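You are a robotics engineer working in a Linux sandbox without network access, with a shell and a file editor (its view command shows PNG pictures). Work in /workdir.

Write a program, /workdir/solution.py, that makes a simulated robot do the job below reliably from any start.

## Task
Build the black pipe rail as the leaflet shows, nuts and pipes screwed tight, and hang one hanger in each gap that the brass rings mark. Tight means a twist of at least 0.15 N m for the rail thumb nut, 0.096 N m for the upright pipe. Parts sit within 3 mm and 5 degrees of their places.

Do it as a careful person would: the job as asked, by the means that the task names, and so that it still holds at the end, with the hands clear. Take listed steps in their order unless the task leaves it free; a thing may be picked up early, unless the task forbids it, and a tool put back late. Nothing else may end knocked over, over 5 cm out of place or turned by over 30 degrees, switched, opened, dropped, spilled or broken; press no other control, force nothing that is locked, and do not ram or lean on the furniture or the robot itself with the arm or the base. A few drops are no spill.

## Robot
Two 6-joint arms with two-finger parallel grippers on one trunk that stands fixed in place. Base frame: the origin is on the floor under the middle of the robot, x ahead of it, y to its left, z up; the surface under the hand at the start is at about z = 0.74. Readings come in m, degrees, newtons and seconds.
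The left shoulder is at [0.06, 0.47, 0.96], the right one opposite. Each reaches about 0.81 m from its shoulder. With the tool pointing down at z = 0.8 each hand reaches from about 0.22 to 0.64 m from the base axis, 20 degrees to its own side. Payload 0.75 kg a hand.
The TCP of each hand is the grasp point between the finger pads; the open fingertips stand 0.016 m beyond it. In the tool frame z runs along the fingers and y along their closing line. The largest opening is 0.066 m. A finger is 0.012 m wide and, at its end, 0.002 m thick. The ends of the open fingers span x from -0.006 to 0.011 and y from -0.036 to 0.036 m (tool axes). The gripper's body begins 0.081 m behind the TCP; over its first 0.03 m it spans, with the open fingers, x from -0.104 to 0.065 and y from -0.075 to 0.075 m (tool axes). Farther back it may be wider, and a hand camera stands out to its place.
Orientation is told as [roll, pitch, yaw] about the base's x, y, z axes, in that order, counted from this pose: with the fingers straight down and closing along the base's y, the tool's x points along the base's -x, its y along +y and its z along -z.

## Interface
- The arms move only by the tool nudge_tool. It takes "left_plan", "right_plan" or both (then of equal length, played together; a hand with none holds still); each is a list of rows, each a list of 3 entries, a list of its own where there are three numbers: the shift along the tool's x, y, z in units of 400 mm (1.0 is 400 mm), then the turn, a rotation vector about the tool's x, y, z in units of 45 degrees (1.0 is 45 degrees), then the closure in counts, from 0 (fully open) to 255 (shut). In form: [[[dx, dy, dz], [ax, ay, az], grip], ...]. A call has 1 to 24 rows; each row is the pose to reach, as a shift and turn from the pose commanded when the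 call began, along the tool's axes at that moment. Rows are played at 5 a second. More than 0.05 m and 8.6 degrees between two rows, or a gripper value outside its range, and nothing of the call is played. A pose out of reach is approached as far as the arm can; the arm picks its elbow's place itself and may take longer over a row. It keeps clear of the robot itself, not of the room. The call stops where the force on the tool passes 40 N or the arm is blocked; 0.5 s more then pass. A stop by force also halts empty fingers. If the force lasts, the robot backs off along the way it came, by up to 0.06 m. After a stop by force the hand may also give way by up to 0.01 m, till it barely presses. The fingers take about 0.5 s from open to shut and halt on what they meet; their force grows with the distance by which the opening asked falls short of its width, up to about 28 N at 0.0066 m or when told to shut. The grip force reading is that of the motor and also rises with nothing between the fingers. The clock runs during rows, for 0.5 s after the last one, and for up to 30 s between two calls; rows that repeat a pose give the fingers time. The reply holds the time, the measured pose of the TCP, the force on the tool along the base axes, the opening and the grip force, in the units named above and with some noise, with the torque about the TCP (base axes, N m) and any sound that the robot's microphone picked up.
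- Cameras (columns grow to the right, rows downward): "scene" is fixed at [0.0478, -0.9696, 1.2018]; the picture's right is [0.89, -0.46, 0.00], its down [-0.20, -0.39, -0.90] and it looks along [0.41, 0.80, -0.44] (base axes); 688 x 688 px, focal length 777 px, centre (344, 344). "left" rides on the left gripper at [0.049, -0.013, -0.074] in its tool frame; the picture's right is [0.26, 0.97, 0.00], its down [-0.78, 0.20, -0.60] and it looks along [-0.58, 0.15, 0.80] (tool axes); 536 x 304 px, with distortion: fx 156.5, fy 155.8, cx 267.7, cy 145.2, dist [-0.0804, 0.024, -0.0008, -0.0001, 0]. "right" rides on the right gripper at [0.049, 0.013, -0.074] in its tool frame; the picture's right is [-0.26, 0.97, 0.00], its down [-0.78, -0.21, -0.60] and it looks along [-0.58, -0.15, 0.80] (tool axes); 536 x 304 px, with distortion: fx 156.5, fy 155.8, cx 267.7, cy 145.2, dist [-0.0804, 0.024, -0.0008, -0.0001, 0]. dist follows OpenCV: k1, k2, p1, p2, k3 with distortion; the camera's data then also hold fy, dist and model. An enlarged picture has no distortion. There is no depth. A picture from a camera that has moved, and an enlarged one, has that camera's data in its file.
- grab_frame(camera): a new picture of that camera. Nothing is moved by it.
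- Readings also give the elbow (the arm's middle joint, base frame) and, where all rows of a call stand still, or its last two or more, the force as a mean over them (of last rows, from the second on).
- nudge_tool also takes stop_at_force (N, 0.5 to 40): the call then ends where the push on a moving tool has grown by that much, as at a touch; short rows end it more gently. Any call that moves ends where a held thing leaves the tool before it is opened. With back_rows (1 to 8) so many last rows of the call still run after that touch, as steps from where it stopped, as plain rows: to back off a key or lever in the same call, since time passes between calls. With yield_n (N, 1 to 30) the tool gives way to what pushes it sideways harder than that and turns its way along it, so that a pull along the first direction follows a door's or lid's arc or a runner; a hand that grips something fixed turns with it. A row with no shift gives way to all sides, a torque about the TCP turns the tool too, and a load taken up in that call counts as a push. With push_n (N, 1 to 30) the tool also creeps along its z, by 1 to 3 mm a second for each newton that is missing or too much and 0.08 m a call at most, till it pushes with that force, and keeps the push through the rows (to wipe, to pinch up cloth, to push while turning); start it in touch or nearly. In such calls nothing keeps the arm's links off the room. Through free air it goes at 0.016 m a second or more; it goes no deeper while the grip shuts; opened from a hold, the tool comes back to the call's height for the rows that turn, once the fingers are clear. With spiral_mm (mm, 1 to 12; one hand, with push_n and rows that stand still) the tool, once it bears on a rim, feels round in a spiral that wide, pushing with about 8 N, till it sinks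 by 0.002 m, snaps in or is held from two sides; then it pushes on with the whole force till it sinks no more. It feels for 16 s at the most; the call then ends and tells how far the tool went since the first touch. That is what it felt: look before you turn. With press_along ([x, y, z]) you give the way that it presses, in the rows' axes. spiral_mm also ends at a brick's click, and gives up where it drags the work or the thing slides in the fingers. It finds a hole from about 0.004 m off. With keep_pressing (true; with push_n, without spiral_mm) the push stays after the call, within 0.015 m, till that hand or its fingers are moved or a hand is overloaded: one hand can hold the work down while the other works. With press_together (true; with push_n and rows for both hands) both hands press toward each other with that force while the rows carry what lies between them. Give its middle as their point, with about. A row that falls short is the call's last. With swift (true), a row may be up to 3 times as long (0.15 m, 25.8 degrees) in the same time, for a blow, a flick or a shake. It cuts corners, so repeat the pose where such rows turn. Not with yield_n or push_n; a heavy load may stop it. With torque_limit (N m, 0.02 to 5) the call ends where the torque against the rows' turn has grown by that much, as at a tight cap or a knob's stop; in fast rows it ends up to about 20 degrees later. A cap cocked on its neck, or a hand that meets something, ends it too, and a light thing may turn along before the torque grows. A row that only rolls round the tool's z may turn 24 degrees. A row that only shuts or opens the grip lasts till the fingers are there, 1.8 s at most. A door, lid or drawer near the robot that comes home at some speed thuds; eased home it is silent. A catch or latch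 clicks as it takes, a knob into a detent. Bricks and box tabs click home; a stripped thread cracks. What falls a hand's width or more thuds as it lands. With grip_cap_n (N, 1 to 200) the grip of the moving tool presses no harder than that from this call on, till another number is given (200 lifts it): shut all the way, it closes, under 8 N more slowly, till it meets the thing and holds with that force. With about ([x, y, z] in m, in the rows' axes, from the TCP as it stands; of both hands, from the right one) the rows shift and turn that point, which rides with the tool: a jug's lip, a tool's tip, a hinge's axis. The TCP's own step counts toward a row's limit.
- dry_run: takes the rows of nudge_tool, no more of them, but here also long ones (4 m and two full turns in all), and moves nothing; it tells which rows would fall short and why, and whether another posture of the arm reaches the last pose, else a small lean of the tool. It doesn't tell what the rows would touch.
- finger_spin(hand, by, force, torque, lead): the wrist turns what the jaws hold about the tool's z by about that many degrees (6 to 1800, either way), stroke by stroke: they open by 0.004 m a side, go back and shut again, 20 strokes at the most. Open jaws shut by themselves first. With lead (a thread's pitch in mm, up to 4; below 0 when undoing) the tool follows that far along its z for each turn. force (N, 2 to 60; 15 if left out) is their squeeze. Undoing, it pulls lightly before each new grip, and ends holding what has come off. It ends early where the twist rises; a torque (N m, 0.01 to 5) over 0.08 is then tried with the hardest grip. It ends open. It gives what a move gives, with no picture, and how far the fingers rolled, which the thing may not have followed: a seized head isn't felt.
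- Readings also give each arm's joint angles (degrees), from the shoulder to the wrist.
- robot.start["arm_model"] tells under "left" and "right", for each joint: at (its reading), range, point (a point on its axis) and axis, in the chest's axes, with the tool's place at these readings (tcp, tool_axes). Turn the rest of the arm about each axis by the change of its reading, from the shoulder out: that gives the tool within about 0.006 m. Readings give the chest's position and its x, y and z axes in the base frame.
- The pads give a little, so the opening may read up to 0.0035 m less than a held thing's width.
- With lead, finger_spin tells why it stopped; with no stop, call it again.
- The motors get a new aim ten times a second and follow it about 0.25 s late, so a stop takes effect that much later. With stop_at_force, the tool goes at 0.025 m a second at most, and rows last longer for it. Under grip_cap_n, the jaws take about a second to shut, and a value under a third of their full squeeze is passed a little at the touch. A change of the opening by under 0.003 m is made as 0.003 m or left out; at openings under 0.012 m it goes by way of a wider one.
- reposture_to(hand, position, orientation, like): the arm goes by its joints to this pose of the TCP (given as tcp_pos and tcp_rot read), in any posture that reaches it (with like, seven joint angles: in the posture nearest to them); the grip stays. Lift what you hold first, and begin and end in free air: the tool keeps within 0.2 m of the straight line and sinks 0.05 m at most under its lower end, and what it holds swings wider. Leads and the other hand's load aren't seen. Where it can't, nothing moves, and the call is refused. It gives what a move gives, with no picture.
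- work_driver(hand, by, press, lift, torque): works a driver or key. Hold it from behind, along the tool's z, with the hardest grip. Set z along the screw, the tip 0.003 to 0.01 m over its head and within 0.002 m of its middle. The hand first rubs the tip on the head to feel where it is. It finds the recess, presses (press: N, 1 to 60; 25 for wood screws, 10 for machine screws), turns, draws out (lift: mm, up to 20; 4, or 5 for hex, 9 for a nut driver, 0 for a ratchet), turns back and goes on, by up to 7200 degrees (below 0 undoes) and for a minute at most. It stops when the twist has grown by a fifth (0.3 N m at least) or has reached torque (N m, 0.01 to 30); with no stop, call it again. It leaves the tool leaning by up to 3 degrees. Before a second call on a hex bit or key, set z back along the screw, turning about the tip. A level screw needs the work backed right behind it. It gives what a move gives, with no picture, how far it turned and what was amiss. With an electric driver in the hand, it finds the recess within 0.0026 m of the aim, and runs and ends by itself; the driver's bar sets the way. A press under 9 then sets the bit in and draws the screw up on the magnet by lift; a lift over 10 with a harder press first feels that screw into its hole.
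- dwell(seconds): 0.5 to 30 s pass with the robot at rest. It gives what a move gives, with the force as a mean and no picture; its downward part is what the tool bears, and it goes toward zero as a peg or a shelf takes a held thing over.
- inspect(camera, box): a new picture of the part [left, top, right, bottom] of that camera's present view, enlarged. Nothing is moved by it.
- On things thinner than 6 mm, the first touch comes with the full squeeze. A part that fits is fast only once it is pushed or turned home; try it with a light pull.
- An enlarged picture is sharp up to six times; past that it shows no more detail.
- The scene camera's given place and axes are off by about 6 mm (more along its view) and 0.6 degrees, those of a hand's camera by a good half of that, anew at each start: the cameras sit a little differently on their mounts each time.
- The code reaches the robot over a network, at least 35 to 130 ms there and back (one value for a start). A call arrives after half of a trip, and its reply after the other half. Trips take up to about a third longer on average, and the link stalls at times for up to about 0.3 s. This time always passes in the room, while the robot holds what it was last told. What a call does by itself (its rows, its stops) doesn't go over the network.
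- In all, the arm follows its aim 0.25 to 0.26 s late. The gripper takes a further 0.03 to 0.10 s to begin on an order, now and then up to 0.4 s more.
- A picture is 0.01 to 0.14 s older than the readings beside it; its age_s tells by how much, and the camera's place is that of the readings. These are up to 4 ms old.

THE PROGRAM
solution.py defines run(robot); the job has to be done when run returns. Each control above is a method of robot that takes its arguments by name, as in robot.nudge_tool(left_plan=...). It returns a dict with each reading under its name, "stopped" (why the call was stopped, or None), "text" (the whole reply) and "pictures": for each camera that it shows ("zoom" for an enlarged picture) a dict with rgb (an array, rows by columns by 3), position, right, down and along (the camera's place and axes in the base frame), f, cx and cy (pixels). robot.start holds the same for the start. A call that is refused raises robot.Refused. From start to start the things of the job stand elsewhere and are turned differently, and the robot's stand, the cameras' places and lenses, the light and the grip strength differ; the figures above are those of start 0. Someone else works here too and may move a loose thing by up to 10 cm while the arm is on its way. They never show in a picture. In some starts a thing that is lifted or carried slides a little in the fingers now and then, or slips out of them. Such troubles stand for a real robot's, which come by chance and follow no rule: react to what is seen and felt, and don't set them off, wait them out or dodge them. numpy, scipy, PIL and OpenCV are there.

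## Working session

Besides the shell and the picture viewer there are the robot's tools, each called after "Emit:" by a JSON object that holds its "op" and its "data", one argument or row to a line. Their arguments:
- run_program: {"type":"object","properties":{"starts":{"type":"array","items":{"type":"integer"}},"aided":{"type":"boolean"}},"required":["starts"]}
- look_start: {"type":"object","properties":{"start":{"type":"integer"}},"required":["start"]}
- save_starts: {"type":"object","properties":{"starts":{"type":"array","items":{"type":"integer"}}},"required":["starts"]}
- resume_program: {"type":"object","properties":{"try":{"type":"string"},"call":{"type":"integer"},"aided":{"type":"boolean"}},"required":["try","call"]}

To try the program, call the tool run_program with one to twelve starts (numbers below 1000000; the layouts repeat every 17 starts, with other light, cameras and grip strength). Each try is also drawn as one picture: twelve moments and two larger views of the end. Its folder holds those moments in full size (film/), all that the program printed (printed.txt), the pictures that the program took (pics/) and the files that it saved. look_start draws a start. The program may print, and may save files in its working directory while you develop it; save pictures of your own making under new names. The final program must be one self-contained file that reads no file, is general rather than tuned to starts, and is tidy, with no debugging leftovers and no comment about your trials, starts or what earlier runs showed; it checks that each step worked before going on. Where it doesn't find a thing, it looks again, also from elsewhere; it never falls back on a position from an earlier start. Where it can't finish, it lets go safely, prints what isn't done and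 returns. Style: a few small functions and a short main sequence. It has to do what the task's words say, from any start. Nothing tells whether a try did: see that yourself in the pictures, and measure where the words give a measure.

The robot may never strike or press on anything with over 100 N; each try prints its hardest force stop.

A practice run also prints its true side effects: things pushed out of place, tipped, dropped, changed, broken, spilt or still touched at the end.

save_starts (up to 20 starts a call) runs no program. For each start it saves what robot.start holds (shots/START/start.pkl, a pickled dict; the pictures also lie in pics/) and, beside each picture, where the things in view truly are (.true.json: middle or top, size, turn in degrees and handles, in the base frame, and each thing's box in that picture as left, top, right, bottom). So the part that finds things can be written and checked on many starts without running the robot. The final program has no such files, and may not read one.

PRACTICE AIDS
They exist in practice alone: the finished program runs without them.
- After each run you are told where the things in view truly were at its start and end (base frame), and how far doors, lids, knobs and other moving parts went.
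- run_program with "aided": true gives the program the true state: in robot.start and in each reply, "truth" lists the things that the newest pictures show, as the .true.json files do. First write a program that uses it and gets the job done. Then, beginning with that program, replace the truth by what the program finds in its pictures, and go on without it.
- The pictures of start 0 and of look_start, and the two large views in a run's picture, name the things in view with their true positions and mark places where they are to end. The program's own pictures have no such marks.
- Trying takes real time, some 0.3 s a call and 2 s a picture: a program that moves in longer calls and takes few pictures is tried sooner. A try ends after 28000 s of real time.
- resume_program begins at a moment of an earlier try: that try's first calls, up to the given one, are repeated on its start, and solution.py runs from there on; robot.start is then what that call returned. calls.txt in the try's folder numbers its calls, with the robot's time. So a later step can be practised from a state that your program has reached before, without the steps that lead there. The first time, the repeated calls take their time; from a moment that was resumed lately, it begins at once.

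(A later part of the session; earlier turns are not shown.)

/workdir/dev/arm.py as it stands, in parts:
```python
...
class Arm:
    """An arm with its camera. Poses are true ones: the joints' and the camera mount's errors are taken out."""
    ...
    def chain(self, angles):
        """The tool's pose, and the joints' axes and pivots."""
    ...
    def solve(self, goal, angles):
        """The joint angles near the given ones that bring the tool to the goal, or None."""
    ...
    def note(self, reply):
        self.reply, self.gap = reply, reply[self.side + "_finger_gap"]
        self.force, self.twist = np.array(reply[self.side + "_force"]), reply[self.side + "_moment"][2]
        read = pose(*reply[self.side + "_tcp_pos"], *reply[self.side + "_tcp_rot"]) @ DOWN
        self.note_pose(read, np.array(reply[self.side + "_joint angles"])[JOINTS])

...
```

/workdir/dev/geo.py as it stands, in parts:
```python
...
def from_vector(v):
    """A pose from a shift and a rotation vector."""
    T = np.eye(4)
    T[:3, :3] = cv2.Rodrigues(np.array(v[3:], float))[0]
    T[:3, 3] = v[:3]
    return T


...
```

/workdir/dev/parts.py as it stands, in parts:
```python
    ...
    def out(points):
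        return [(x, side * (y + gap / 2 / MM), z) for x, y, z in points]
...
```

```bash
cd /workdir; cat dev/drag.py dev/task.py
```

```text
from see import *

# ---------------------------------------------------------------- sliding the base to where both arms reach it

STUDS = np.array([(x, y, 0) for x in (-POST, POST) for y in (-STUD, STUD)])


def turned(vectors, yaw):
    c, s = np.cos(yaw * DEG), np.sin(yaw * DEG)
    return np.stack([vectors[..., 0] * c - vectors[..., 1] * s, vectors[..., 0] * s + vectors[..., 1] * c], -1)


def overreach(places, right, left):
    """By how many metres the arms would have to overreach with the base at these places: rows of x, y and yaw."""
    yaw = (places[:, 2] + 90) % 180 - 90

    def point(*offset):
        return places[:, :2] + turned(np.array(offset), yaw)
    over = [norm(point(x, 0) - right.pivots[0, :2], axis=1) - 0.543 for x in (POST, -POST)]
    over += [norm(point(x, 0.174) - left.pivots[0, :2], axis=1) - 0.583 for x in (0.081, -0.081)]
    return np.maximum(over + [0.26 - point(-POST, 0)[:, 0], (abs(yaw - 20) - 10) * 0.003], 0).sum(0)


def trailed(places, studs, pulls):
    """Where the base comes to lie when these studs are moved by the pulls."""
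    lever = turned(STUDS[studs], places[:, 2])
    swing = lever[:, 0] * pulls[:, 1] - lever[:, 1] * pulls[:, 0]
    yaw = places[:, 2] + swing / (0.145 ** 2 + POST ** 2 + STUD ** 2) / DEG
    return np.c_[places[:, :2] + lever + pulls - turned(STUDS[studs], yaw), yaw]


def plan_slide(obstacles, base, right, left):
    """Pulls, each a stud and its shift, that bring the base within reach of both arms and brush few things on the way."""
    brushed = np.array([box_sums(obstacles, 0.34, 0.14, yaw) + 0.1 * box_sums(obstacles, 0.37, 0.17, yaw)
                        for yaw in range(0, 180, 4)], np.float32)

    def toll(places):
        i, j = np.clip((places[:, :2] - AREA[0, 0]) / CELL + 0.5, 0, np.array(obstacles.shape) - 1).astype(int).T
        return 1 + 3e4 * brushed[np.round(places[:, 2] / 4).astype(int) % 45, i, j]
    moves = np.array([(stud, *turned(np.array([0.016, 0]), way)) for stud in range(4) for way in range(0, 360, 30)])
    places, spent, plans = np.array([[*base[:2, 3], yaw_of(base)]]), np.zeros(1), np.zeros((1, 0), int)
    best = (np.inf, [])
    for _ in range(40):
        total = spent + 2e4 * overreach(places, right, left) + 5 * toll(places)
        best = min(best, (total.min(), list(plans[total.argmin()])))
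        kept = np.argsort(total)[:2500]
        before, move = np.repeat(kept, len(moves)), np.tile(np.arange(len(moves)), len(kept))
        studs = moves[move, 0].astype(int)
        places = trailed(places[before], studs, moves[move, 1:])
        stretch = norm(places[:, :2] + turned(STUDS[studs], places[:, 2]) - right.pivots[0, :2], axis=1)
        last = moves[plans[before, -1]] if plans.size else moves[move] - (1, 0, 0)
        change = np.where(last[:, 0] == studs, 100 * norm(last - moves[move], axis=1), 25)
        spent = spent[before] + toll(places) + change + 1e4 * (stretch > 0.655)
        order = np.argsort(spent)
        cells = np.round(np.c_[places / (0.008, 0.008, 4), studs][order]) @ (1, 1e3, 1e6, 1e9)
        kept = order[np.unique(cells, return_index=True)[1]]
        places, spent, plans = places[kept], spent[kept], np.c_[plans[before[kept]], move[kept]]
    return moves[best[1]]


def pull_stud(arm, start, shifts):
    """Takes the stud that stands at start and moves it by the shifts; the soft arm sinks as it pushes, so it aims higher then."""
    points = start + np.cumsum(np.pad(shifts, ((1, 0), (0, 1))), axis=0)
    stretch = norm(points[:, :2] - arm.pivots[0, :2], axis=1).max()
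    tilt = np.arcsin(np.clip((stretch - 0.53) / 0.21, 0, 0.6)) / DEG
    points[1:, 2] += 5 * MM * unit(shifts) @ unit(start[:2] - arm.pivots[0, :2])
    holds = [hand_pose(x, y, z + 13 * MM, arm.heading(start), tilt) @ pose(-3 * MM, 0, -10 * MM) for x, y, z in points]
    arm.grip(0.04)
    arm.travel(pose(z=0.04) @ holds[0], 0.96)
    arm.arrive(holds[0], (2, 2, 3))
    if 3 * MM < arm.grip(0) < 8 * MM:
        arm.follow([arm.angles_for(hold, arm.angles) for hold in holds[1:]]); print('  pulled',((arm.tool-holds[-1])[:3,3]*1e3).round(),arm.reply['right_force'],round(tilt))
    arm.grip(0.04)
    arm.move(arm.drawn_in(pose(z=0.04) @ arm.tool))
    arm.grip(OPEN)
from drag import *

# ---------------------------------------------------------------- taking and placing

SAFE = 0.97
PLATFORM = np.array([(0.19, y, z) for y in np.arange(-0.7, 0.7, 0.01) for z in (0.78, 0.83)])
Grip = namedtuple("Grip", "height aside width opening yaws")
ROUND = range(0, 360, 15)
GRIPS = {"nut": Grip(14, -2.5, 23, 36, ROUND), "collar": Grip(12, -2.5, 24.5, 38, ROUND),
         "flange": Grip(7, -2.5, 27.5, 44, (90, 270)), "pipe": Grip(120, -2.5, 16.5, 36, ROUND),
         "brace": Grip(0, 10, 43.5, 60, (0, 180))}


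def pinch(height, yaw, aside):
    """The tool's pose in a part's frame with the fingertips at this height, in mm."""
    return pose(z=height * MM, yaw=yaw) @ DOWN @ pose(aside * MM, 0, -16 * MM)


class Job:
    """The two arms and what is known of the work: the base's pose, what is built on it, and the loose parts."""

    def __init__(self, robot):
        self.right, self.left = Arm(robot, "right"), Arm(robot, "left")
        self.base, self.built, self.things, self.next_hanger = None, BASE, [], None

    def obstacles(self, but=None):
        loose = [apply(T, LOOKS[name].shape.points()) for name, T in self.things if T is not but]
        return np.concatenate(loose + [apply(self.base, self.built.points()), PLATFORM])

    def post(self, end):
        return self.base @ pose(end * POST, 0, SEAT)


def clearance(tool, gap, points):
    return (fingers(gap) + PALM + CAMERA).distance(apply(inv(tool), points))


def best_of(arm, tools, gap, points):
    """The index of the tool's pose that is within reach, clear of the points, and turns the wrist least."""
    def merit(tool):
        angles = arm.angles_for(tool)
        if angles is None or arm.angles_for(above(tool, 40)) is None:
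            return -np.inf
        return min(clearance(tool, gap, points), 0.012) - 2e-5 * abs(angles[5])
    return int(np.argmax([merit(tool) for tool in tools]))


def in_hand(arm, name, held):
    """Where the part truly sits in the hand."""
    if abs(arm.gap / MM - GRIPS[name].width) > 3:
        raise Trouble(f"the {name} is not in the hand")
    T, share = sight(arm, LOOKS[name].shape, arm.tool @ held, 3, turns=np.arange(-4, 4.1, 0.5), spread=(2, 2, 1, 0.5, 0.5, 2),
                     pivot=arm.tool @ pose(z=12 * MM, roll=90))
    d=R(arm.tool @ held,T); (abs(d).max()>.8 or share<.6) and print('  inhand',name,d,'%.2f'%share,arm.gap)
    return inv(arm.tool) @ T


def take(job, name, T):
    """Picks up the part that was seen at T. Gives its pose in the hand."""
    arm, grip, look = job.right, GRIPS[name], LOOKS[name]
    points = job.obstacles(but=T)
    job.things = [thing for thing in job.things if thing[1] is not T]
    pinches = [pinch(grip.height, yaw, grip.aside) for yaw in grip.yaws]
    hand = pinches[best_of(arm, [level(T) @ hand for hand in pinches], grip.opening * MM, points)]
    arm.grip(grip.opening * MM)
    arm.travel(above(level(T) @ hand, 45), SAFE)
    T, share = sight(arm, look.shape, T, turns=(-4, 0, 4) if name == "flange" else (0,), spread=(5, 5, 3, 2, 2, 4))
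    if share < 0.55:
        raise Trouble(f"the {name} is no longer where it was")
    arm.arrive(above(level(T) @ hand, 25 * (name == "pipe")), (1, 1, 1))
    if name == "pipe":
        arm.step((0, 0, -25 * MM), rows=2)
    arm.grip(0)
    held = inv(arm.tool) @ T
    print('take',name,(T[:3,3]*1e3).round(1),'%.2f'%share,'miss',arm.miss(level(T)@hand),'clear %.3f'%clearance(arm.tool,grip.opening*MM,points))
    arm.move(above(arm.tool, 40), 10 * MM)
    if abs(arm.gap / MM - grip.width) > 3:
        raise Trouble(f"the {name} is not in the hand")
    return held


def lower(arm, way, stride=3, push=7):
    """Goes down by that many mm, or until the hand pushes on something. Gives how many mm it fell short."""
    goal, free, asked = arm.tool[2, 3] / MM - way, arm.force[2], 0
    left = way
    while left > 0.3 and arm.force[2] - free < push and asked - (way - left) < push:
        step = min(stride, left + 1)
        arm.step((0, 0, -step * MM))
        asked, left = asked + step, arm.tool[2, 3] / MM - goal
    print('  lower %.1f left %.1f'%(way,left),arm.force)
    return left


def let_go(arm, name):
    arm.grip(GRIPS[name].opening * MM)
    arm.move(arm.drawn_in(above(arm.tool, 45)), 15 * MM)


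def park(job, name, T, spot):
    """Sets a part that lies in the base's way down on the base."""
    arm, held = job.right, take(job, name, T)
    places = [job.base @ pose(*spot, SEAT, yaw=yaw) for yaw in ROUND]
    place = places[best_of(arm, [T @ inv(held) for T in places], 0.04, job.obstacles())]
    arm.travel(above(place, 8) @ inv(held), SAFE)
    lower(arm, (arm.tool @ held)[2, 3] / MM - place[2, 3] / MM + 2)
    job.things.append((name, arm.tool @ held))
    let_go(arm, name)


def swept(base, plan):
    """The base's poses along the plan."""
    places = [np.array([[*base[:2, 3], yaw_of(base)]])]
    for pull in plan:
        places.append(trailed(places[-1], pull[:1].astype(int), pull[None, 1:]))
    return [pose(x, y, base[2, 3], yaw=yaw) for x, y, yaw in np.concatenate(places)]


def aboard(base, T, margin=0.0):
    return beyond_box(apply(inv(base), T[:3, 3]), 0.34, 0.14) < margin


def slide_base(job):
    """Pulls the base by its studs until both arms reach it; small parts in its way ride on it."""
    arm, spots = job.right, [(x, y) for y in (-0.03, 0.03) for x in (0, -0.05, 0.05)]
    pictures, job.things = survey(arm, job.base)
    obstacles = clutter(pictures, job.base)
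    for name, T in job.things:
        if LOOKS[name].cue is brass and T[2, 3] < job.base[2, 3] - 0.01:
            obstacles[norm(cells_in(T), axis=-1) < 0.018] *= 0.1
    for _ in range(16):
        plan = plan_slide(obstacles, job.base, arm, job.left)
        if overreach(np.array([[*job.base[:2, 3], yaw_of(job.base)]]), arm, job.left)[0] < 0.008 or not len(plan):
            return
        run = plan[np.cumsum(plan[:, 0] != plan[0, 0]) == 0][:6]
        path = swept(job.base, run)
        print('plan',''.join(str(int(m[0])) for m in plan),'from',job.base[:2,3].round(3),round(yaw_of(job.base)),'next',path[-1][:2,3].round(3),round(yaw_of(path[-1])))
        for name, T in list(job.things):
            if LOOKS[name].cue is brass and not aboard(job.base, T) and any(aboard(base, T, 0.025) for base in path):
                park(job, name, T, spots.pop(0))
        pull_stud(arm, apply(job.base, STUDS[int(run[0, 0])]), run[:, 1:])
        before, job.base = job.base, find_base(arm, path[-1])
        job.things = [(name, job.base @ inv(before) @ T if aboard(before, T) else T) for name, T in job.things]
        obstacles[beyond_box(cells_in(job.base), 0.34, 0.14) < 0] = 0


# ---------------------------------------------------------------- building with the right hand

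def fetch(job, name):
    """Finds a loose part of that name and picks it up. Gives its pose in the hand."""
    for _ in range(5):
        loose = [T for thing, T in job.things if thing == name]
        if not loose:
            job.things = survey(job.right, job.base)[1]
            continue
        try:
            return take(job, name, max(loose, key=lambda T: T[1, 3]))
        except Trouble as trouble:
            print('  trouble',trouble)
            let_go(job.right, name)
            job.things = []
    raise Trouble(f"no {name} could be picked up")


def R(a,b): return (to_vector(inv(a)@b)*np.repeat([1e3,1/DEG],3)).round(1)


def sight_post(job, end, load=Shape()):
    """Learns the base's pose anew from the end at which the right hand is."""
    points = job.built.points()
    points = points[(end or -np.sign(job.right.tool[:3, 0] @ job.base[:3, 0])) * points[:, 0] > 0.08]
    T, share = sight(job.right, job.built, job.base, spread=(5, 5, 1.5, 0.2, 0.2, 1), details=[points], load=load)
    print('  post',R(job.base,T),'%.2f'%share)
    if share < 0.45:
        raise Trouble("the base is not where it was")
    job.base = level(T)


def height(job, held, place):
    """How many mm the held part is above its place."""
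    return (inv(job.base @ place) @ job.right.tool @ held)[2, 3] / MM


def enter(job, name, held, end, place, rim):
    """Brings the held part over the rim that is so many mm above its place, and some way past it. Gives its pose in the hand."""
    arm, shape = job.right, LOOKS[name].shape
    for _ in range(5):
        arm.travel(arm.drawn_in(above(job.base @ place, rim + 25) @ inv(held) @ pose(-0.04, 0.04)), SAFE)
        held = in_hand(arm, name, held)
        sight_post(job, end, shape.at(held))
        arm.arrive(above(job.base @ place, rim + 1) @ inv(held))
        print('  at',R(job.base@place,arm.tool@held))
        if lower(arm, 8) > 3:
            print('  at',R(job.base@place,arm.tool@held))
            arm.play([arm.angles + arm.slack] * 2, push_n=8, spiral_mm=4)
            print('  spiral',R(job.base@place,arm.tool@held),arm.force)
        held = in_hand(arm, name, held)
        if height(job, held, place) < rim - 3.5:
            return held
        arm.move(above(arm.tool, 25))
    raise Trouble(f"the {name} does not go in")


def put(job, name, end, place, yaws, rim, lowest=-2):
    """Fetches a part and lowers it over the rim, down to that many mm above its place or onto what stops it. Gives its pose."""
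    arm, held = job.right, fetch(job, name)
    places = [place @ pose(yaw=yaw) for yaw in yaws]
    tools = [above(job.base @ T, max(lowest, 0)) @ inv(held) for T in places]
    place = places[best_of(arm, tools, GRIPS[name].opening * MM, job.obstacles())]
    held = enter(job, name, held, end, place, rim)
    if height(job, held, place) > lowest + 30:
        arm.move(above(job.base @ place, lowest + 6) @ inv(held), 8 * MM, stop_at_force=20)
        print('  at',R(job.base@place,arm.tool@held),arm.force)
    if arm.force[2] < 8:
        lower(arm, height(job, held, place) - lowest)
    print('  at',R(job.base@place,arm.tool@held))
    return arm.tool @ held


def check(job, name, place):
    T, share = sight(job.right, LOOKS[name].shape, job.base @ place, 4)
    print(name,R(job.base@place,T),'%.2f'%share)
    job.built += LOOKS[name].shape.at(place)


def fit_flange(job, end):
    place = pose(end * POST, 0, SEAT)
    put(job, "flange", end, place, (0, 180), 21)
    let_go(job.right, "flange")
    check(job, "flange", place)


def regrip(arm, name, T):
    """Lets go of the part at T, turns back above it, and takes it anew on the wrist's axis. Gives its pose."""
    grip = GRIPS[name]
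    arm.grip(grip.opening * MM)
    arm.move(above(arm.tool, 22))
    arm.roll(-165 - arm.angles[5], torque_limit=0.4)
    T, share = sight(arm, LOOKS[name].shape, T, 4, spread=(1, 1, 2, 0.5, 0.5, 0.1))
    if share < 0.5:
        raise Trouble(f"the {name} is not where it was left")
    goal = pose(*T[:3, 3], yaw=yaw_of(arm.tool @ DOWN)) @ pinch(grip.height + 1, 0, 0)
    arm.arrive(goal, (0.9, 1.1, 1))
    print('  regrip %.2f'%share,arm.miss(goal).round(1),end='')
    if abs(arm.grip(0) / MM - grip.width) > 3:
        raise Trouble(f"the fingers missed the {name}")
    return T


def wring(arm):
    """Turns on in small steps until the slipping fingers walk off. Gives the second highest twist."""
    start, twists = arm.tool[:2, 3], []
    while len(twists) < 2 or len(twists) < 8 and norm(arm.tool[:2, 3] - start) < 2 * MM:
        arm.roll(6)
        twists.append(arm.twist)
    print(twists,end='')
    return sorted(twists)[-2]


def screw(job, name, T, seat, torque):
    """Turns the part at T in, stroke by stroke, until it takes well over that torque."""
    arm, running, peaks = job.right, [], [0]
    for _ in range(20):
        T = regrip(arm, name, T)
        arm.step((0, 0, -1 * MM))
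        if peaks[-1] > 0.04 or arm.roll(290, 13, torque_limit=0.06):
            peaks.append(wring(arm) - np.median(running or [0.12]))
        else:
            running.append(arm.twist)
        print(R(job.base@seat,T)[:3],'J6 %.0f'%arm.angles[5],arm.twist,'%.2f'%peaks[-1])
        if sum(peak > 1.3 * torque for peak in peaks) > 1 or sum(peak > torque for peak in peaks) > 3:
            return let_go(arm, name)
    raise Trouble(f"the {name} does not get tight")


def fit_nut(job, end, side):
    place = pose(end * POST, side * STUD, SEAT + 5 * MM)
    screw(job, "nut", put(job, "nut", end, place, ROUND, 16), place, 0.15)
    check(job, "nut", place)


def fit_pipe(job, end):
    place = pose(end * POST, 0, SEAT + 6 * MM)
    screw(job, "pipe", put(job, "pipe", end, place, ROUND, 11), place, 0.096)
    check(job, "pipe", place)


def fit_collar(job, end):
    place = pose(end * POST, 0, SEAT + 17 * MM)
    put(job, "collar", end, place, ROUND, 139, 41)
    job.right.grip(GRIPS["collar"].opening * MM)
    job.right.move(above(job.right.tool, 110), 15 * MM)
    check(job, "collar", place)


def fit_brace(job):
    place = pose(z=SEAT + 37 * MM)
    put(job, "brace", 0, place, (0, 180), 119)
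    job.right.grip(GRIPS["brace"].opening * MM)
    job.right.move(above(job.right.tool, 150), 15 * MM)
    check(job, "brace", place)
```

```bash
cd /workdir; cat dev/left.py dev/main.py dev/go.py dev/rec.py
```

```text
from task import *

# ---------------------------------------------------------------- the left hand's work, watched by the right camera

LOOKOUTS = [(0.38, 0.22, -90), (0.44, 0.30, -90), (0.34, 0.14, -90), (0.36, 0.24, 0), (0.46, 0.16, 0)]
RAIL_PLACE = pose(z=143 * MM)
GAPS = 0.081, 0.048, 0.016, -0.016, -0.048, -0.081
THROAT = [(-54, 58), (-42, 62), (-36, 63.5), (-30, 65), (-24, 67), (-19, 69.5), (-14, 72.5), (-9.5, 75.3), (-6, 78), (-3.5, 81), (-1.5, 84.5)]
HIGH = 1.0


def backed(tool, mm):
    return tool @ pose(z=-mm * MM)


def find_rail(arm):
    for x, y, yaw in LOOKOUTS:
        arm.travel(hand_pose(x, y, 1.02, yaw, -5), 1.02)
        for guess in spots(arm.look(), LOOKS["rail"], (AREA[..., 0] > 0.24) & (AREA[..., 1] > 0)):
            T, share = sight(arm, RAIL, guess, 20, turns=(-2, 0, 2))
            print('rail',(T[:3,3]*1e3).round(1),'%.1f %.2f'%(yaw_of(T),share))
            if share > 0.45:
                return T
    raise Trouble("the rail is not to be seen")


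def find_hanger(arm):
    """The first of the hangers that stand in the row."""
    for x, y, yaw in LOOKOUTS:
        arm.travel(hand_pose(x, y, 1.02, yaw, -5), 1.02)
        middle = pose(0.39, 0.17, TRAY, yaw=90)
        picture = arm.look(apply(middle, [(0.14 * i, 0.2 * j, 0) for i in (1, -1) for j in (1, -1)]))
        T, share = fit([picture], HANGER, search([picture], HANGER, middle, (110, 220, 0), range(-9, 10, 3), 1.5), 4)
        row = [fit([picture], HANGER, T @ pose(y=0.034 * k), 8, spread=(5, 3, 1, 1, 0.5, 1)) for k in range(5, -1, -1)]
        print('row',(T[:3,3]*1e3).round(1),'%.2f'%share,np.round([s for _,s in row],2)); SEEN(arm,picture,HANGER,T,share)
        if share > 0.52:
            return next((other for other, share in row if share > 0.47), T)
    raise Trouble("no hanger is to be seen")


def take_left(arm, T, hand, width):
    """Closes in along the fingers, grips and lifts. Gives the part's pose in the hand."""
    arm.move(backed(T @ hand, 32), 10 * MM)
    if not arm.trace([backed(T @ hand, mm) for mm in (25, 18, 12, 6, 0)]):
        raise Trouble("the left hand is held up")
    arm.grip(0)
    held = inv(arm.tool) @ T
    arm.move(above(arm.tool, 40), 8 * MM); print('  lifted',arm.gap,arm.force)
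    if abs(arm.gap / MM - width) > 3:
        raise Trouble("the left hand is empty")
    return held


def fetch_rail(job):
    arm, T = job.left, find_rail(job.left)
    hand = pose(0.018, 0, 0.028, roll=-55) @ DOWN @ pose(z=-7 * MM)
    arm.grip(0.027)
    arm.travel(backed(level(T) @ hand, 45), HIGH)
    T0=T
    T, share = sight(arm, RAIL, T, 8, spread=(2, 3, 3, 1, 0.5, 1)); print('  near',R(T0,T),'%.2f'%share)
    if share < 0.4:
        raise Trouble("the rail is no longer where it was")
    return take_left(arm, T, hand, 16.5)


def fetch_hanger(job):
    arm, T = job.left, find_hanger(job.left) if job.next_hanger is None else job.next_hanger
    job.next_hanger = None
    hands = [hand_pose(-1 * MM, 0, 45 * MM, 180, tilt) @ pose(-3 * MM, 0, -16 * MM) for tilt in (54, 48, 42)]
    hand = next((hand for hand in hands if arm.angles_for(T @ hand @ pose(yaw=-4)) is not None), hands[-1])
    arm.grip(0.018)
    for aside, span, spread in (pose(0.02, 0.06, 0.03), 8, (5, 2, 2, 1, 0.5, 1)), (pose(), 3, (0.5, 2, 1, 1, 0.3, 1)):
        arm.travel(backed(T @ aside @ hand, 45), 0.85 + 3 * aside[2, 3])
        T0=T
        T, share = sight(arm, HANGER, T, span, spread=spread); print('  side',R(T0,T),'%.2f'%share)
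        if share < 0.4:
            raise Trouble("the hanger is no longer where it was")
    job.next_hanger = level(T) @ pose(y=-0.034)
    return take_left(arm, T, hand, 4.5)


def ends_of(shape, lowest):
    points = shape.points()
    return [points[(end * points[:, 0] > 0.08) & (points[:, 2] > lowest)] for end in (1, -1)]


def watch_from(job, x, azimuth, tilt, details):
    """Aims the right camera at the rail's place, x along it, and learns the base's pose from there."""
    view = job.base @ hand_pose(0, 0, 0, azimuth, tilt)
    eye = apply(job.base, (x, 0, 0.157)) - 0.26 * view[:3, :3] @ unit(np.array([-0.18, 0, 1]))
    view[:3, 3] += eye - (view @ job.right.mount)[:3, 3]
    job.right.travel(view, HIGH)
    T, share = sight(job.right, job.built, job.base, 8, details, spread=(3, 3, 2, 0.02, 0.02, 0.5))
    print('  watch',R(job.base,T),'%.2f'%share)
    if share < 0.4:
        raise Trouble("the base is not where it was")
    job.base = level(T)


def watched(job, shape, held, spread, details=None):
    """Where the part truly sits in the left hand."""
    job.left.settle()
    hand = inv(job.across) @ job.left.tool
    screen = (fingers(job.left.gap).at(hand) + job.built.at(job.base)).at(inv(job.right.tool))
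    T, share = sight(job.right, shape, hand @ held, 8, details, screen, turns=np.arange(-14, 15), spread=spread,
                     pivot=hand @ pose(z=10 * MM, roll=90))
    print('  watched',R(hand@held,T),'%.2f'%share,'at',R(job.base,T))
    if share < 0.4:
        raise Trouble("the part is not in the left hand")
    return inv(hand) @ T


def left_goal(job, place, held):
    return job.across @ job.base @ place @ inv(held)


def off_place(job, place, held):
    """The held part's pose as seen from its place."""
    return inv(job.across @ job.base @ place) @ job.left.tool @ held


def fit_rail(job):
    arm, held = job.left, fetch_rail(job)
    view = (3, 3, 2, 1, 3, 3), ends_of(RAIL, -1)
    watch_from(job, 0, 80, 25, ends_of(job.built, 0.1))
    for _ in range(4):
        arm.travel(left_goal(job, above(RAIL_PLACE, 38), held), HIGH)
        held = watched(job, RAIL, held, *view)
        arm.arrive(left_goal(job, above(RAIL_PLACE, 19), held), (0.8, 2.5, 0.4))
        held = watched(job, RAIL, held, *view)
        lower(arm, off_place(job, RAIL_PLACE, held)[2, 3] / MM - 1, push=10)
        held = watched(job, RAIL, held, *view)
        if apply(off_place(job, RAIL_PLACE, held), [(POST, 0, 0), (-POST, 0, 0)])[:, 2].max() < 6 * MM:
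            arm.grip(0.05)
            arm.move(backed(arm.tool, 55), 10 * MM)
            job.built += RAIL.at(RAIL_PLACE)
            return
        arm.move(above(arm.tool, 25), 8 * MM)
    raise Trouble("the rail does not go onto the pipes")


def straighten_rail(job):
    """The rail can jam aslant on the pipes; a pinch at an elbow sets it upright."""
    arm = job.right
    for _ in range(4):
        watch_from(job, 0, 80, 25, ends_of(job.built, 0.03))
        T, share = sight(arm, RAIL, job.base @ RAIL_PLACE, 4, ends_of(RAIL, -1), spread=(1, 1, 2, 8, 1, 0.5))
        off = to_vector(inv(job.base @ RAIL_PLACE) @ T); print('rail sits',R(job.base@RAIL_PLACE,T),'%.2f'%share)
        if share > 0.4 and abs(off[2]) < 2.5 * MM and abs(off[3]) < 3 * DEG:
            return
        hold = job.base @ pose(-0.119) @ RAIL_PLACE @ pinch(21, 0, -3)
        arm.grip(0.05)
        arm.travel(above(hold, 30), HIGH)
        arm.arrive(hold)
        arm.grip(0)
        arm.grip(OPEN)
        arm.move(above(arm.tool, 50))
    raise Trouble("the rail does not stand upright")


def hooked(x, ahead, up, lean=0):
    """A hanger's place at x along the rail, with the rail's middle at these mm of its outline."""
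    return RAIL_PLACE @ pose(x, 0, 28 * MM, pitch=lean, yaw=90) @ pose(-ahead * MM, 0, -up * MM)


def threading(job, x, held):
    """The hanger's places on its way over the rail, leaning as far as the elbow and the wrist need to stay bent."""
    def path(lean):
        return [hooked(x + ahead * MM / 5, ahead, up, lean) for ahead, up in THROAT]

    def ease(lean):
        first, last = (job.left.angles_for(left_goal(job, path(lean)[k], held)) for k in (0, -1))
        return -np.inf if first is None or last is None else min(last[2] - 42, 2 * (first[4] - 12), 0) - 0.3 * abs(lean)
    lean=max(range(-10, 21, 5), key=ease); print('  lean',lean,round(ease(lean),1))
    return path(max(range(-10, 21, 5), key=ease))


def hang(job, x):
    arm, held, spread = job.left, fetch_hanger(job), (4, 4, 1, 1, 1, 4)
    points = job.built.points()
    watch_from(job, x, 40, 50, [points[(points[:, 2] > 0.1) & (points[:, 0] > x - 0.05)]])
    for _ in range(4):
        arm.travel(left_goal(job, threading(job, x, held)[0], held), 0.96)
        held = watched(job, HANGER, held, spread)
        path = threading(job, x, held)
        arm.trace([left_goal(job, place, held) for place in path[:5]])
        held = watched(job, HANGER, held, spread)
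        arm.trace([left_goal(job, place, held) for place in path[5:]])
        held = watched(job, HANGER, held, spread)
        ahead, aside, up = apply(inv(off_place(job, RAIL_PLACE, held)), (x, 0, 28 * MM)) / MM
        if ahead > -6 and up > 77 and abs(aside) < 8:
            break
        arm.trace([left_goal(job, place, held) for place in path[-3::-1]])
    else:
        raise Trouble("the hanger does not go over the rail")
    arm.grip(0.018)
    arm.move(pose(*0.055 * job.base[:3, 1]) @ arm.tool, 10 * MM)
    arm.robot.dwell(seconds=2)
    T, share = sight(job.right, HANGER, job.base @ hooked(x, 0, 91), 8, load=job.built.at(inv(job.right.tool) @ job.base))
    print('hung',R(job.base@hooked(x,0,91),T),'%.2f'%share)
    if share < 0.4:
        raise Trouble("the hanger does not hang")
    job.built += Shape(solids=HANGER.at(inv(job.base) @ T).solids)
from left import *

# ---------------------------------------------------------------- the whole job


def ready_base(job):
    job.left.move(hand_pose(0.3, 0.3, 1.05))
    job.base = calibrate(job.right, BASE, find_base(job.right, pose(0.42, -0.15, TABLE + BOARD, yaw=90)))
    slide_base(job)
    job.base = job.base @ pose(yaw=180 * (job.base[0, 0] < 0))
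    print('base',job.base[:3,3].round(3),round(yaw_of(job.base)))


def ready_left(job):
    job.right.travel(hand_pose(0.3, -0.5, 1.05), 1.05)
    job.across = calibrate(job.left, job.built, job.base, 0.25, 40) @ inv(job.base)


ENDS = 1, -1
STEPS = ([("base", ready_base)] + [("flange", fit_flange, end) for end in ENDS]
         + [("thumb nut", fit_nut, end, side) for end in ENDS for side in ENDS]
         + [("pipe", fit_pipe, end) for end in ENDS] + [("collar", fit_collar, end) for end in ENDS]
         + [("brace", fit_brace), ("left", ready_left), ("rail", fit_rail), ("rail", straighten_rail)] + [("hanger", hang, x) for x in GAPS] + [("rail", straighten_rail)])
from exp import wrap, say
from rec import keep, restore
from main import *
def go(robot,run=None,k=0,last=99):
    if run: job=restore(robot,run,'%02d'%(k-1)); job.right.note(robot.start); job.left.note(robot.start)
    else: job=Job(robot)
    for i in range(k,min(last+1,len(STEPS))):
        name,f,*args=STEPS[i]; print('>>',i,name,args); f(job,*args); keep(job,'%02d'%i)
"""dev helper: wraps the robot, keeps a log of calls in log.pkl, fit pictures in fits/, and job states for resuming"""
import time, pickle, os, cv2, numpy as np
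from dbg import draw
class Rec:
    def __init__(s,robot):
        s._r=robot; s.log=[]; s.start=robot.start; s.Refused=robot.Refused; s.tag=None; s.n=0; s.t=0; s.note=''
        s._add('start',{},robot.start); os.makedirs('fits',exist_ok=True); s.fits=open('fits.txt','w')
    def _add(s,name,kw,r):
        e={k:v for k,v in r.items() if k not in('pictures','truth')}
        if s.tag is not None or name=='start': e['pictures']={c:dict(p) for c,p in r.get('pictures',{}).items()}
        s.log.append((name,kw,e,s.tag)); s.t=r.get('time',s.t)
        odd=[l for l in r.get('text','').split('\n') if l and not l.startswith(("left","right","chest","time","stops so"))]
        if name!='inspect' and name!='start' and odd: print('  !',s.n,' '.join(odd).replace('; the commanded pose is now the measured one','').replace('stopped in row','row').replace(' (right hand): the torque grew by the amount asked',' T')[:200])
    def seen(s,picture,shape,T,share,k=0):
        im=draw(picture,[(shape,T)],'%d %.2f'%(s.n+k,share),sc=1); cv2.imwrite('fits/%d.jpg'%(s.n+k),im[...,::-1])
        print(s.n+k,len(shape.edges),(T[:3,3]*1e3).round(1),'%.2f'%share,file=s.fits,flush=True)
    def __getattr__(s,name):
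        if name.startswith('_'): raise AttributeError(name)
        f=getattr(s._r,name)
        def g(**kw):
            r=f(**kw); s.n+=1; s._add(name,kw,r); return r
        return g
    def save(s): pickle.dump(s.log,open('log.pkl','wb'))
    def __reduce__(s): return (int,(s.n,))
def keep(job,label):
    r=job.right.robot; pickle.dump(job,open(f'state_{label}.pkl','wb')); print(f'== {label}: call {r.n} t={r.t:.0f} cpu={time.process_time():.0f} {time.strftime("%H:%M")}',flush=True)
def restore(robot,run,label):
    job=pickle.load(open(f'/workdir/runs/{run}/state_{label}.pkl','rb')); robot.n=job.right.robot; open('off','w').write(str(robot.n))
    job.right.robot=job.left.robot=robot; return job
def rebuilt(job,brace=True):
    from task import BASE,FLANGE,NUT,PIPE,COLLAR,BRACE,pose,POST,STUD,SEAT,MM
    S=BASE
    for e in(1,-1): S=S+FLANGE.at(pose(e*POST,0,SEAT))+NUT.at(pose(e*POST,STUD,SEAT+5*MM))+NUT.at(pose(e*POST,-STUD,SEAT+5*MM))+PIPE.at(pose(e*POST,0,SEAT+6*MM))+COLLAR.at(pose(e*POST,0,SEAT+17*MM))
    job.built=S+BRACE.at(pose(z=SEAT+37*MM))
```

View /workdir/start0/pics/000_scene.png

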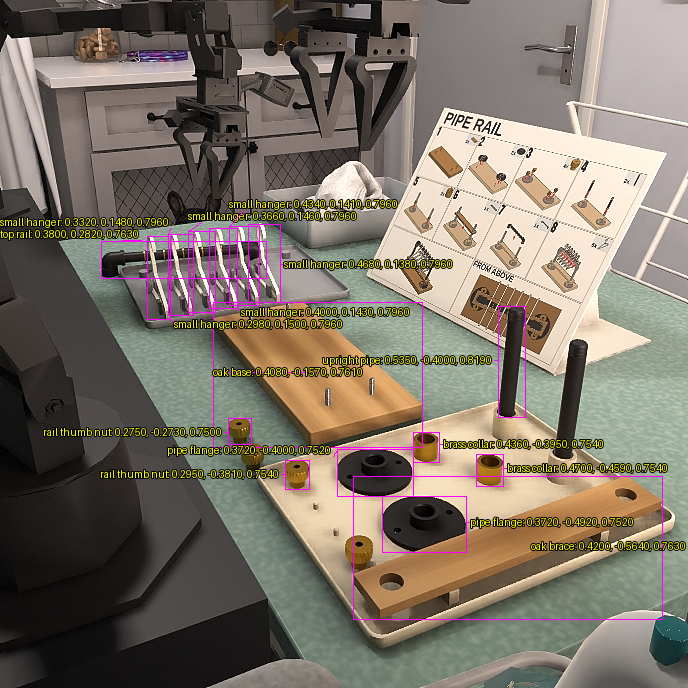

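```bash
cd /workdir; ls runs | tail -20; cat dev/exp.py dev/dbg.py dev/fs.py dev/showlog.py dev/plot.py dev/lay.py; cat runs/038_start138/out.txt | cut -c1-200 | tail -60
```

```text
028_start119
029_start119
030_start119
031_start119
032_start119
033_start119
034_start119
035_start119
036_start119
037_start119
038_start136
038_start137
038_start138
038_start139
038_start140
038_start141
038_start142
038_start143
039_start136
040_start136
"""dev helpers for aided experiments"""
from arm import *
from dbg import draw, sheet, U, pickle, fit_dims
from rec import Rec
import traceback
ERR={0:[-0.1,-0.01,0.15,0.04,0.39,-0.93,0.82,1.7,4.65,-0.07,0.54,0],4:[-0.43,0.41,-0.22,-0.3,1.4,-0.29,0.34,1.83,-3.7,0.15,-0.11,0],13:[1.74,0.49,-0.43,-4.36,0.04,3.27,-2.98,-1.5,-1.64,0.18,0.13,0]}
def start_no():
    import os; return int(os.getcwd().split('start')[-1].split('_')[0])
def known(a):
    e=np.array(ERR[start_no()],float); e[6:]/=U; a.errors=e
def truth(r,n): return [pose(*t['centre'][:2],t['foot_top_z'][0],yaw=t['yaw']) for t in r['truth'] if t['name']==n]
def wrap(f):
    def run(robot):
        import contextlib
        robot=Rec(robot)
        with open('out.txt','w',buffering=1) as o, contextlib.redirect_stdout(o):
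            try: f(robot)
            except Exception as e: print('EXC',' < '.join(f'{f.name}:{f.lineno}' for f in traceback.extract_tb(e.__traceback__)[:0:-1]),repr(e))
        robot.save(); print(open('out.txt').read().strip().split('\n')[-1][:200])
    return run
def shot(pic,items,name):
    cv2.imwrite(f'dbg_{name}.png',draw(pic,items,name,sc=1)[...,::-1])
def find(a,shape,guess,span=8,turns=(0,),spread=(5,5,3,.5,.5,3),name=None,pts=None):
    p=a.look(apply(guess,shape.edges[:,0]) if pts is None else pts,span*MM)
    T=search([p],shape,guess,(span,span,0),turns); T,s=refine([p],shape,T,spread)
    print('find',name,to_vector(inv(guess)@T)*U,'%.2f'%s)
    if name: shot(p,[(shape,T)],name)
    return T
def upright(T): return pose(*T[:3,3],yaw=yaw_of(T))
def say(a,t=""): print(t,(a.tool[:3,3]*1e3).round(1),"F",a.reply[a.side+"_force"],"M",a.reply[a.side+"_moment"],"gap",a.gap,a.reply["stopped"],[l for l in a.reply["text"].split("\n") if not l.startswith(("left","right","chest","time","stopped"))] or "")
def scene(robot,P,size):
    z=robot.start['pictures']['scene']; d=P-z['position']; Z=d@z['along']; x,y=z['cx']+z['f']*(d@z['right'])/Z,z['cy']+z['f']*(d@z['down'])/Z; h=z['f']*size/2/Z
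    robot.inspect(camera='scene',box=[int(max(x-h,0)),int(max(y-h,0)),int(min(x+h,688)),int(min(y+h,688))])
def hold(z,yaw=0,x=-0.0025): return pose(z=z*MM,yaw=yaw)@DOWN@pose(x,0,-0.016)
def pick(a,shape,T,G,gap,name,turns=(0,)):
    a.grip(gap); a.move(pose(z=0.1)@T@G); a.move(pose(z=0.035)@T@G)
    T=upright(find(a,shape,T,name=name,turns=turns,spread=(5,5,2,.3,.3,3)))
    a.arrive(T@G,(1,1,1)); print('miss',a.miss(T@G)); a.grip(0); say(a,'grip')
    H=inv(a.tool)@T; a.move(pose(z=0.05)@a.tool,10*MM)
    return inhand(a,shape,H,name+'h')
def inhand(a,shape,H,name):
    T=a.tool@H; p=a.look(apply(T,shape.edges[:,0]),4*MM); T,s=refine([p],shape,a.tool@H,(2,2,1,2,2,2)); shot(p,[(shape,T)],name)
    print('inhand',to_vector(inv(a.tool@H)@T)*U,'%.2f'%s); return inv(a.tool)@T
def show_plan(O,path,name='plan'):
    from see import AREA,CELL
    im=np.repeat(255-120*O[...,None],3,2).astype(np.uint8).copy()
    for k,T in enumerate(path):
        c=(apply(T,[(.17,.07,0),(-.17,.07,0),(-.17,-.07,0),(.17,-.07,0)])[:,:2]-AREA[0,0])/CELL
        if k%3==0 or k==len(path)-1: cv2.polylines(im,[c[:,::-1].astype(np.int32)],True,(255,0,0) if k==len(path)-1 else (0,0,255) if k==0 else (0,180,0),1)
    im=im[::-1,::-1][:,160:480].copy()
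    if name: cv2.imwrite(f'dbg_{name}.png',im[...,::-1])
    return im
from geo import *
import pickle
np.set_printoptions(precision=2,suppress=True,linewidth=170)
U=np.repeat([1e3,1/DEG],3)
def tool(r,side='right'): return pose(*r[side+'_tcp_pos'],*r[side+'_tcp_rot'])@DOWN
def campose(p):
    T=np.eye(4); T[:3,:3]=Rotation.from_matrix(np.array([p['right'],p['down'],p['along']]).T).as_matrix(); T[:3,3]=p['position']; return T
def draw(pic,items,text='',sc=1.5,gamma=0.7):
    im=cv2.resize((255*(pic.rgb/255.)**gamma).astype(np.uint8),None,fx=sc,fy=sc,interpolation=cv2.INTER_CUBIC)
    for k,(shape,T) in enumerate(items):
        P,_=pic.edges(shape,T)
        for u,v in pic.pixels(apply(T,P)): cv2.circle(im,(int(((u+.5)*sc-.5)*16),int(((v+.5)*sc-.5)*16)),14,[(255,0,0),(0,90,255),(255,0,255)][k%3],-1,cv2.LINE_AA,4)
    cv2.putText(im,text,(3,14),0,0.5,(255,0,255),1); return im
def sheet(ims,cols=2,name='a'):
    H=max(i.shape[0] for i in ims); W=max(i.shape[1] for i in ims); M=np.zeros((H*((len(ims)+cols-1)//cols),W*cols,3),np.uint8)
    for k,i in enumerate(ims): M[k//cols*H:k//cols*H+i.shape[0],k%cols*W:k%cols*W+i.shape[1]]=i
    cv2.imwrite(f'/workdir/tmp/{name}.png',M[...,::-1])
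def fit_dims(make,d0,items,sd=1.0,reaches=(8,6,4,3,2,2),spread=(5,5,5,3,3,3)):
    """items: list of ([pictures],T). make(dims)->Shape with a fixed number of points"""
    d0=np.array(d0,float); nd=len(d0); x=np.zeros(nd+6*len(items))
    sp=np.r_[np.broadcast_to(sd,nd),np.tile(np.array(spread)/U,len(items))]
    for reach in reaches:
        S=make(d0+x[:nd]); pairs=[]
        for k,(pics,T0) in enumerate(items):
            T=T0@from_vector(x[nd+6*k:nd+6*k+6])
            for p in pics:
                eye=apply(inv(T),p.camera[:3,3]); P,t=S.outline(eye); seen=p.shows(apply(T,P))&~S.hides(P,eye)
                if not seen.any(): continue
                W=apply(T,P[seen]); uv=p.pixels(W); n=p.normals(W,t[seen]@T[:3,:3].T); o,w=p.nearest_edges(uv,n,reach)
                pairs.append((k,p,eye,seen,uv+o[:,None]*n,n,w))
        cache={}
        def misses(x):
            key=x[:nd].tobytes()
            if key not in cache: cache[key]=make(d0+x[:nd])
            S=cache[key]
            return np.concatenate([((p.pixels(apply(items[k][1]@from_vector(x[nd+6*k:nd+6*k+6]),S.outline(eye)[0][seen]))-uv)*n).sum(1) for k,p,eye,seen,uv,n,w in pairs])
        x,cov=adjust(misses,np.concatenate([p[-1] for p in pairs]),x,sp,reach)
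    print('dims',d0+x[:nd],'+-',np.sqrt(np.diag(cov))[:nd],'med %.2f'%np.median(abs(misses(x))))
    return make(d0+x[:nd]),[T@from_vector(x[nd+6*k:nd+6*k+6]) for k,(p,T) in enumerate(items)]
"""sheet of fit pictures: fs.py RUN n n n"""
import sys,glob,cv2,numpy as np,os
from dbg import sheet
ims=[]; run=None; W=int(os.environ.get('W',450))
for a in sys.argv[1:]:
    if '_' in a: run=glob.glob('/workdir/runs/'+a+'*')[0]; F=sorted(glob.glob(run+'/fits/*.jpg'),key=lambda f:int(os.path.basename(f)[:-4])); continue
    f=F[int(a)] if a[0]=='-' else glob.glob(run+'/pics/*%03d*.png'%int(a[1:]))[0] if a[0]=='p' else f'{run}/fits/{a}.jpg'
    im=cv2.imread(f)[...,::-1]; s=W/max(im.shape); ims.append(cv2.resize(im,None,fx=s,fy=s,interpolation=cv2.INTER_AREA))
if os.path.exists('/workdir/tmp/a.png'): os.remove('/workdir/tmp/a.png')
sheet(ims,min(len(ims),int(os.environ.get('C',3))))
import pickle,sys,glob,numpy as np
run=glob.glob('/workdir/runs/'+sys.argv[1]+'*')[0]; a,b=int(sys.argv[2]),int(sys.argv[3]); side=sys.argv[4] if len(sys.argv)>4 else 'right'
L=pickle.load(open(run+'/log.pkl','rb')); off=int(open(run+'/off').read()) if glob.glob(run+'/off') else 0
for k,(n,kw,r,tag) in enumerate(L):
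    if a<=k+off<=b and side+'_tcp_pos' in r:
        p=kw.get(side+'_plan'); e='%d rows '%len(p)+' '.join('%.1f'%(400*v) for v in p[-1][0]) if p else n
        print(k+off,e,'|',*(np.array(r[side+'_tcp_pos'])*1e3).round(1),'F',*r[side+'_force'],'M',*r[side+'_moment'],'g',r[side+'_finger_gap'],(r['stopped'] or '')[:50])
import numpy as np,cv2
def plot(panels,W=1400,H=220):
    ims=[]; cols=[(0,0,255),(0,160,0),(255,0,0),(120,120,255),(120,220,120),(255,160,120)]
    for t,Y,lim,name in panels:
        im=np.full((H,W,3),255,np.uint8); X=(t-t[0])/(t[-1]-t[0])*(W-1)
        for g in np.arange(-lim[0],lim[0]+1e-9,lim[1]): y=int(H/2-g/lim[0]*H/2); cv2.line(im,(0,y),(W,y),(0,0,0) if abs(g)<1e-9 else (225,225,225))
        for y,c in zip(Y.T,cols): cv2.polylines(im,[np.c_[X,H/2-y/lim[0]*H/2].astype(np.int32)],False,c,1,cv2.LINE_AA)
        cv2.putText(im,name+' grid %g T=%.0f'%(lim[1],t[-1]-t[0]),(5,14),0,.5,(0,0,0)); cv2.line(im,(0,H-1),(W,H-1),(0,0,0),2); ims.append(im)
    cv2.imwrite('/workdir/tmp/a.png',np.vstack(ims))
import json,glob,numpy as np,pickle
def things(s):
    out=[]
    for f in glob.glob(f'/workdir/shots/{s}/pics/*.true.json'):
        for t in json.load(open(f))['things']:
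            if not any(o['name']==t['name'] and o['centre']==t['centre'] for o in out): out.append(t)
    return out
if __name__=='__main__':
  import cv2
  W=360; ims=[]
  for s in range(17):
    T=things(s); im=np.full((420,240,3),255,np.uint8)
    P=lambda x,y:(int((x-0.1)*400),int((0.42-y)*400))
    cv2.circle(im,P(0.06,-0.47),int(.565*400),(0,0,255),1); cv2.circle(im,P(0.06,0.47),int(.565*400),(255,0,0),1)
    for t in T:
        c=t['centre']; a=np.radians(t['yaw']); R=np.array([[np.cos(a),-np.sin(a)],[np.sin(a),np.cos(a)]])
        if t['name'] in('oak base','oak brace','top rail','small hanger'):
            pts=np.array([P(*(R@(np.array(t['size'][:2])*k/2)+c[:2])) for k in ([1,1],[1,-1],[-1,-1],[-1,1])])
            cv2.polylines(im,[pts],True,(0,90,160),1)
        else: cv2.circle(im,P(*c[:2]),int(t['size'][0]*200),(0,0,0),1)
        if t['name']=='oak brace':
            pts=np.array([P(*(R@np.array(k)+c[:2])) for k in ([.16,.21],[.16,-.04],[-.16,-.04],[-.16,.21])]); cv2.polylines(im,[pts],True,(150,150,150),1)
    cv2.putText(im,str(s),(3,14),0,.5,(0,0,0)); cv2.rectangle(im,(0,0),(239,419),(0,0,0),1); cv2.line(im,P(.19,.42),P(.19,-.7),(200,200,200))
    ims.append(im)
    b=[t for t in T if t['name']=='oak base'][0]; h=[t for t in T if t['name']=='small hanger']; br=[t for t in T if t['name']=='oak brace']
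    a=np.radians(b['yaw']); d=np.array([np.cos(a),np.sin(a)])*.125; c=np.array(b['centre'][:2])
    print(s,b['centre'][:2],b['yaw'],np.round([np.linalg.norm(c+k*d-[.06,-.47]) for k in(1,-1)],3),'hang',np.round(np.mean([t['centre'][:2] for t in h],0),3) if h else None,h[0]['yaw'] if h else None,'brace',br[0]['centre'][:2] if br else None)
  ims.append(ims[0]*0)
  cv2.imwrite('/workdir/tmp/a.png',np.vstack([np.hstack(ims[k:k+6]) for k in (0,6,12)]))
  pulled [14. 23. -0.] [0.5, 1.2, 0.8] 2
plan 222222222222222 from [ 0.46 -0.11] 165 next [ 0.4  -0.12] 178
  ! 252 row 6 (right hand): the held thing left the tool
  pulled [8. 7. 0.] [1.7, 2.1, 1.2] 0
plan 111333333333333 from [ 0.44 -0.11] 168 next [ 0.43 -0.08] 177
  pulled [  4. -13.  -7.] [-6.6, -9.6, 0.4] 23
plan 3333333333322 from [ 0.44 -0.09] 174 next [ 0.42 -0.15] -167
  ! 285 row 6 (right hand): the held thing left the tool
  pulled [ 1.  0. -0.] [-1.3, -1.4, -0.1] 0
plan 3333333333333333 from [ 0.43 -0.12] -173 next [ 0.4  -0.11] -179
  pulled [9. 1. 2.] [8.4, 6.3, -4.1] 0
plan 2222222222 from [ 0.41 -0.12] 180 next [ 0.41 -0.17] -162
take nut [ 345.9 -274.1  738.7] 0.80 miss [1.43 0.95 0.11] clear 0.049
  lower 15.4 left 1.8 [ 0.  -1.1 11.1]
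  ! 338 row 6 (right hand): the held thing left the tool
  pulled [-1. 20.  1.] [-1.0, -0.7, -1.2] 0
plan 2222222222 from [ 0.41 -0.14] -172 next [ 0.43 -0.17] -160
  pulled [-0.  4. -1.] [5.2, 8.4, -0.2] 0
plan 222222 from [ 0.43 -0.17] -161 next [ 0.39 -0.2 ] -154
  ! 370 row 6 (right hand): the held thing left the tool
  pulled [-2. -1. -0.] [1.9, 0.8, 0.3] 0
plan 1111 from [ 0.41 -0.2 ] -154 next [ 0.39 -0.2 ] -154
  pulled [10. -4.  3.] [12.1, 5.9, -0.2] 11
plan 1 from [ 0.4  -0.21] -156 next [ 0.38 -0.2 ] -153
  pulled [11. -9.  1.] [14.6, 6.3, -0.7] 4
base [ 0.39 -0.21  0.76] 24
== 00: call 410 t=567 cpu=82 15:52
>> 1 flange [1]
take flange [ 420.6 -397.2  742.6] 0.73 miss [0.44 0.87 0.18] clear 0.027
  inhand flange [-0.4  0.1 -3.7 -0.   0.1 -0.1] 0.66 0.0272
  post [ 0.4  0.2  0.1 -0.   0.  -0.1] 0.88
  at [ 0.1  0.7 21.9  0.  -0.1 -0. ]
  lower 8.0 left -3.1 [1.2 0.2 1.3]
  inhand flange [-0.   2.1  0.2  9.2 -0.   0. ] 0.64 0.0272
  lower 12.6 left 12.1 [-1.9 -0.4 11.3]
  at [ 0.1  0.2 10.1  9.3 -0.3 -0. ]
flange [ 0.2  0.2  3.  -0.2  0.2  1.3] 0.32
== 01: call 447 t=619 cpu=82 15:53
>> 2 flange [-1]
take flange [ 420.8 -489.1  742.2] 0.74 miss [0.66 0.23 0.17] clear 0.036
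  post [-0.4  0.4 -0.3  0.   0.1  0.3] 0.47
  at [ 0.2 -0.  22.4  0.2  0.1 -0. ]
  lower 8.0 left -0.5 [0.6 1.7 1.5]
  lower 15.7 left 1.1 [-3.3 -0.7 16.5]
  at [ 0.5  0.5 -0.9  0.8 -0.1 -0.3]
flange [ 1.1 -0.7  0.3  0.3  0.2 -0.7] 0.61
== 02: call 487 t=671 cpu=83 15:54
>> 3 thumb nut [1, 1]
take nut [ 385.1 -180.6  760.6] 0.80 miss [0.27 0.26 0.36] clear 0.054
  inhand nut [ 0.4 -0.  -0.2 -0.1 -1.3  0. ] 0.81 0.0228
  post [ 0.3 -0.3  0.3  0.  -0.   0. ] 0.71
  at [-0.4 -0.3 16.6  0.   0.  -0. ]
  lower 8.0 left 6.0 [0.9 0.2 8. ]
  at [-1.4  0.3 14.6  0.3  0.1 -0. ]
  ! 515 the right tool went since the first touch: [-0.0021, 0.0042, -0.0065] row 2 (right hand): it sank and bears again, or is held from two sides
  spiral [-6.3  0.2  8.   0.4  0.2  0.6] [5.  4.1 2.7]
  inhand nut [ 0.2 -0.  -0.7 -0.  -4.4 -0. ] 0.32 0.0224
  lower 9.4 left 9.2 [ 4.2  2.8 11.1]
  at [-6.2  0.4  7.2  0.5 -4.1  0.6]
EXC regrip:240 < screw:263 < fit_nut:277 < go:8 < run:4 Trouble('the nut is not where it was left')
```

```bash
cd /workdir/dev; cat > t36.py <<'E'
import pickle,sys,glob,numpy as np
from arm import *
np.set_printoptions(precision=2,suppress=True,linewidth=170)
def load(run,side='right'):
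    L=pickle.load(open(glob.glob('/workdir/runs/'+run+'*')[0]+'/log.pkl','rb'))
    class Rb: start=L[0][2]
    a=Arm(Rb,side); cmd=a.chain(a.angles)[0]; qc=a.angles.copy(); out=[]
    for k,(n,kw,r,tag) in enumerate(L):
        if side+'_tcp_pos' not in r: continue
        a.note(r); p=kw.get(side+'_plan')
        if p:
            cmd=cmd@from_vector(np.r_[np.array(p[-1][0])*.4,np.array(p[-1][1])*45*DEG])
            if r['stopped'] or 'measured one' in r['text']: cmd=a.chain(a.angles)[0]
        q=a.solve(cmd,a.angles)
        if q is None: continue
        T,axes,piv=a.chain(a.angles); J=np.c_[np.cross(axes,T[:3,3]-piv),axes]
        tau=J@np.r_[r[side+'_force'],r[side+'_moment']]
        out.append((k,q-a.angles,tau,a.sag(a.angles),a.angles.copy(),bool(r['stopped']),n,r['time']))
    return out
if __name__=='__main__':
    o=load(sys.argv[1])
    for k,d,tau,sag,q,st,n,t in o[int(sys.argv[2]):int(sys.argv[3])]: print(k,n[:5],'%.1f'%t,d+sag,tau,'S'*st)
E
python t36.py 038_start141 150 215
```

```text
(no output)
```

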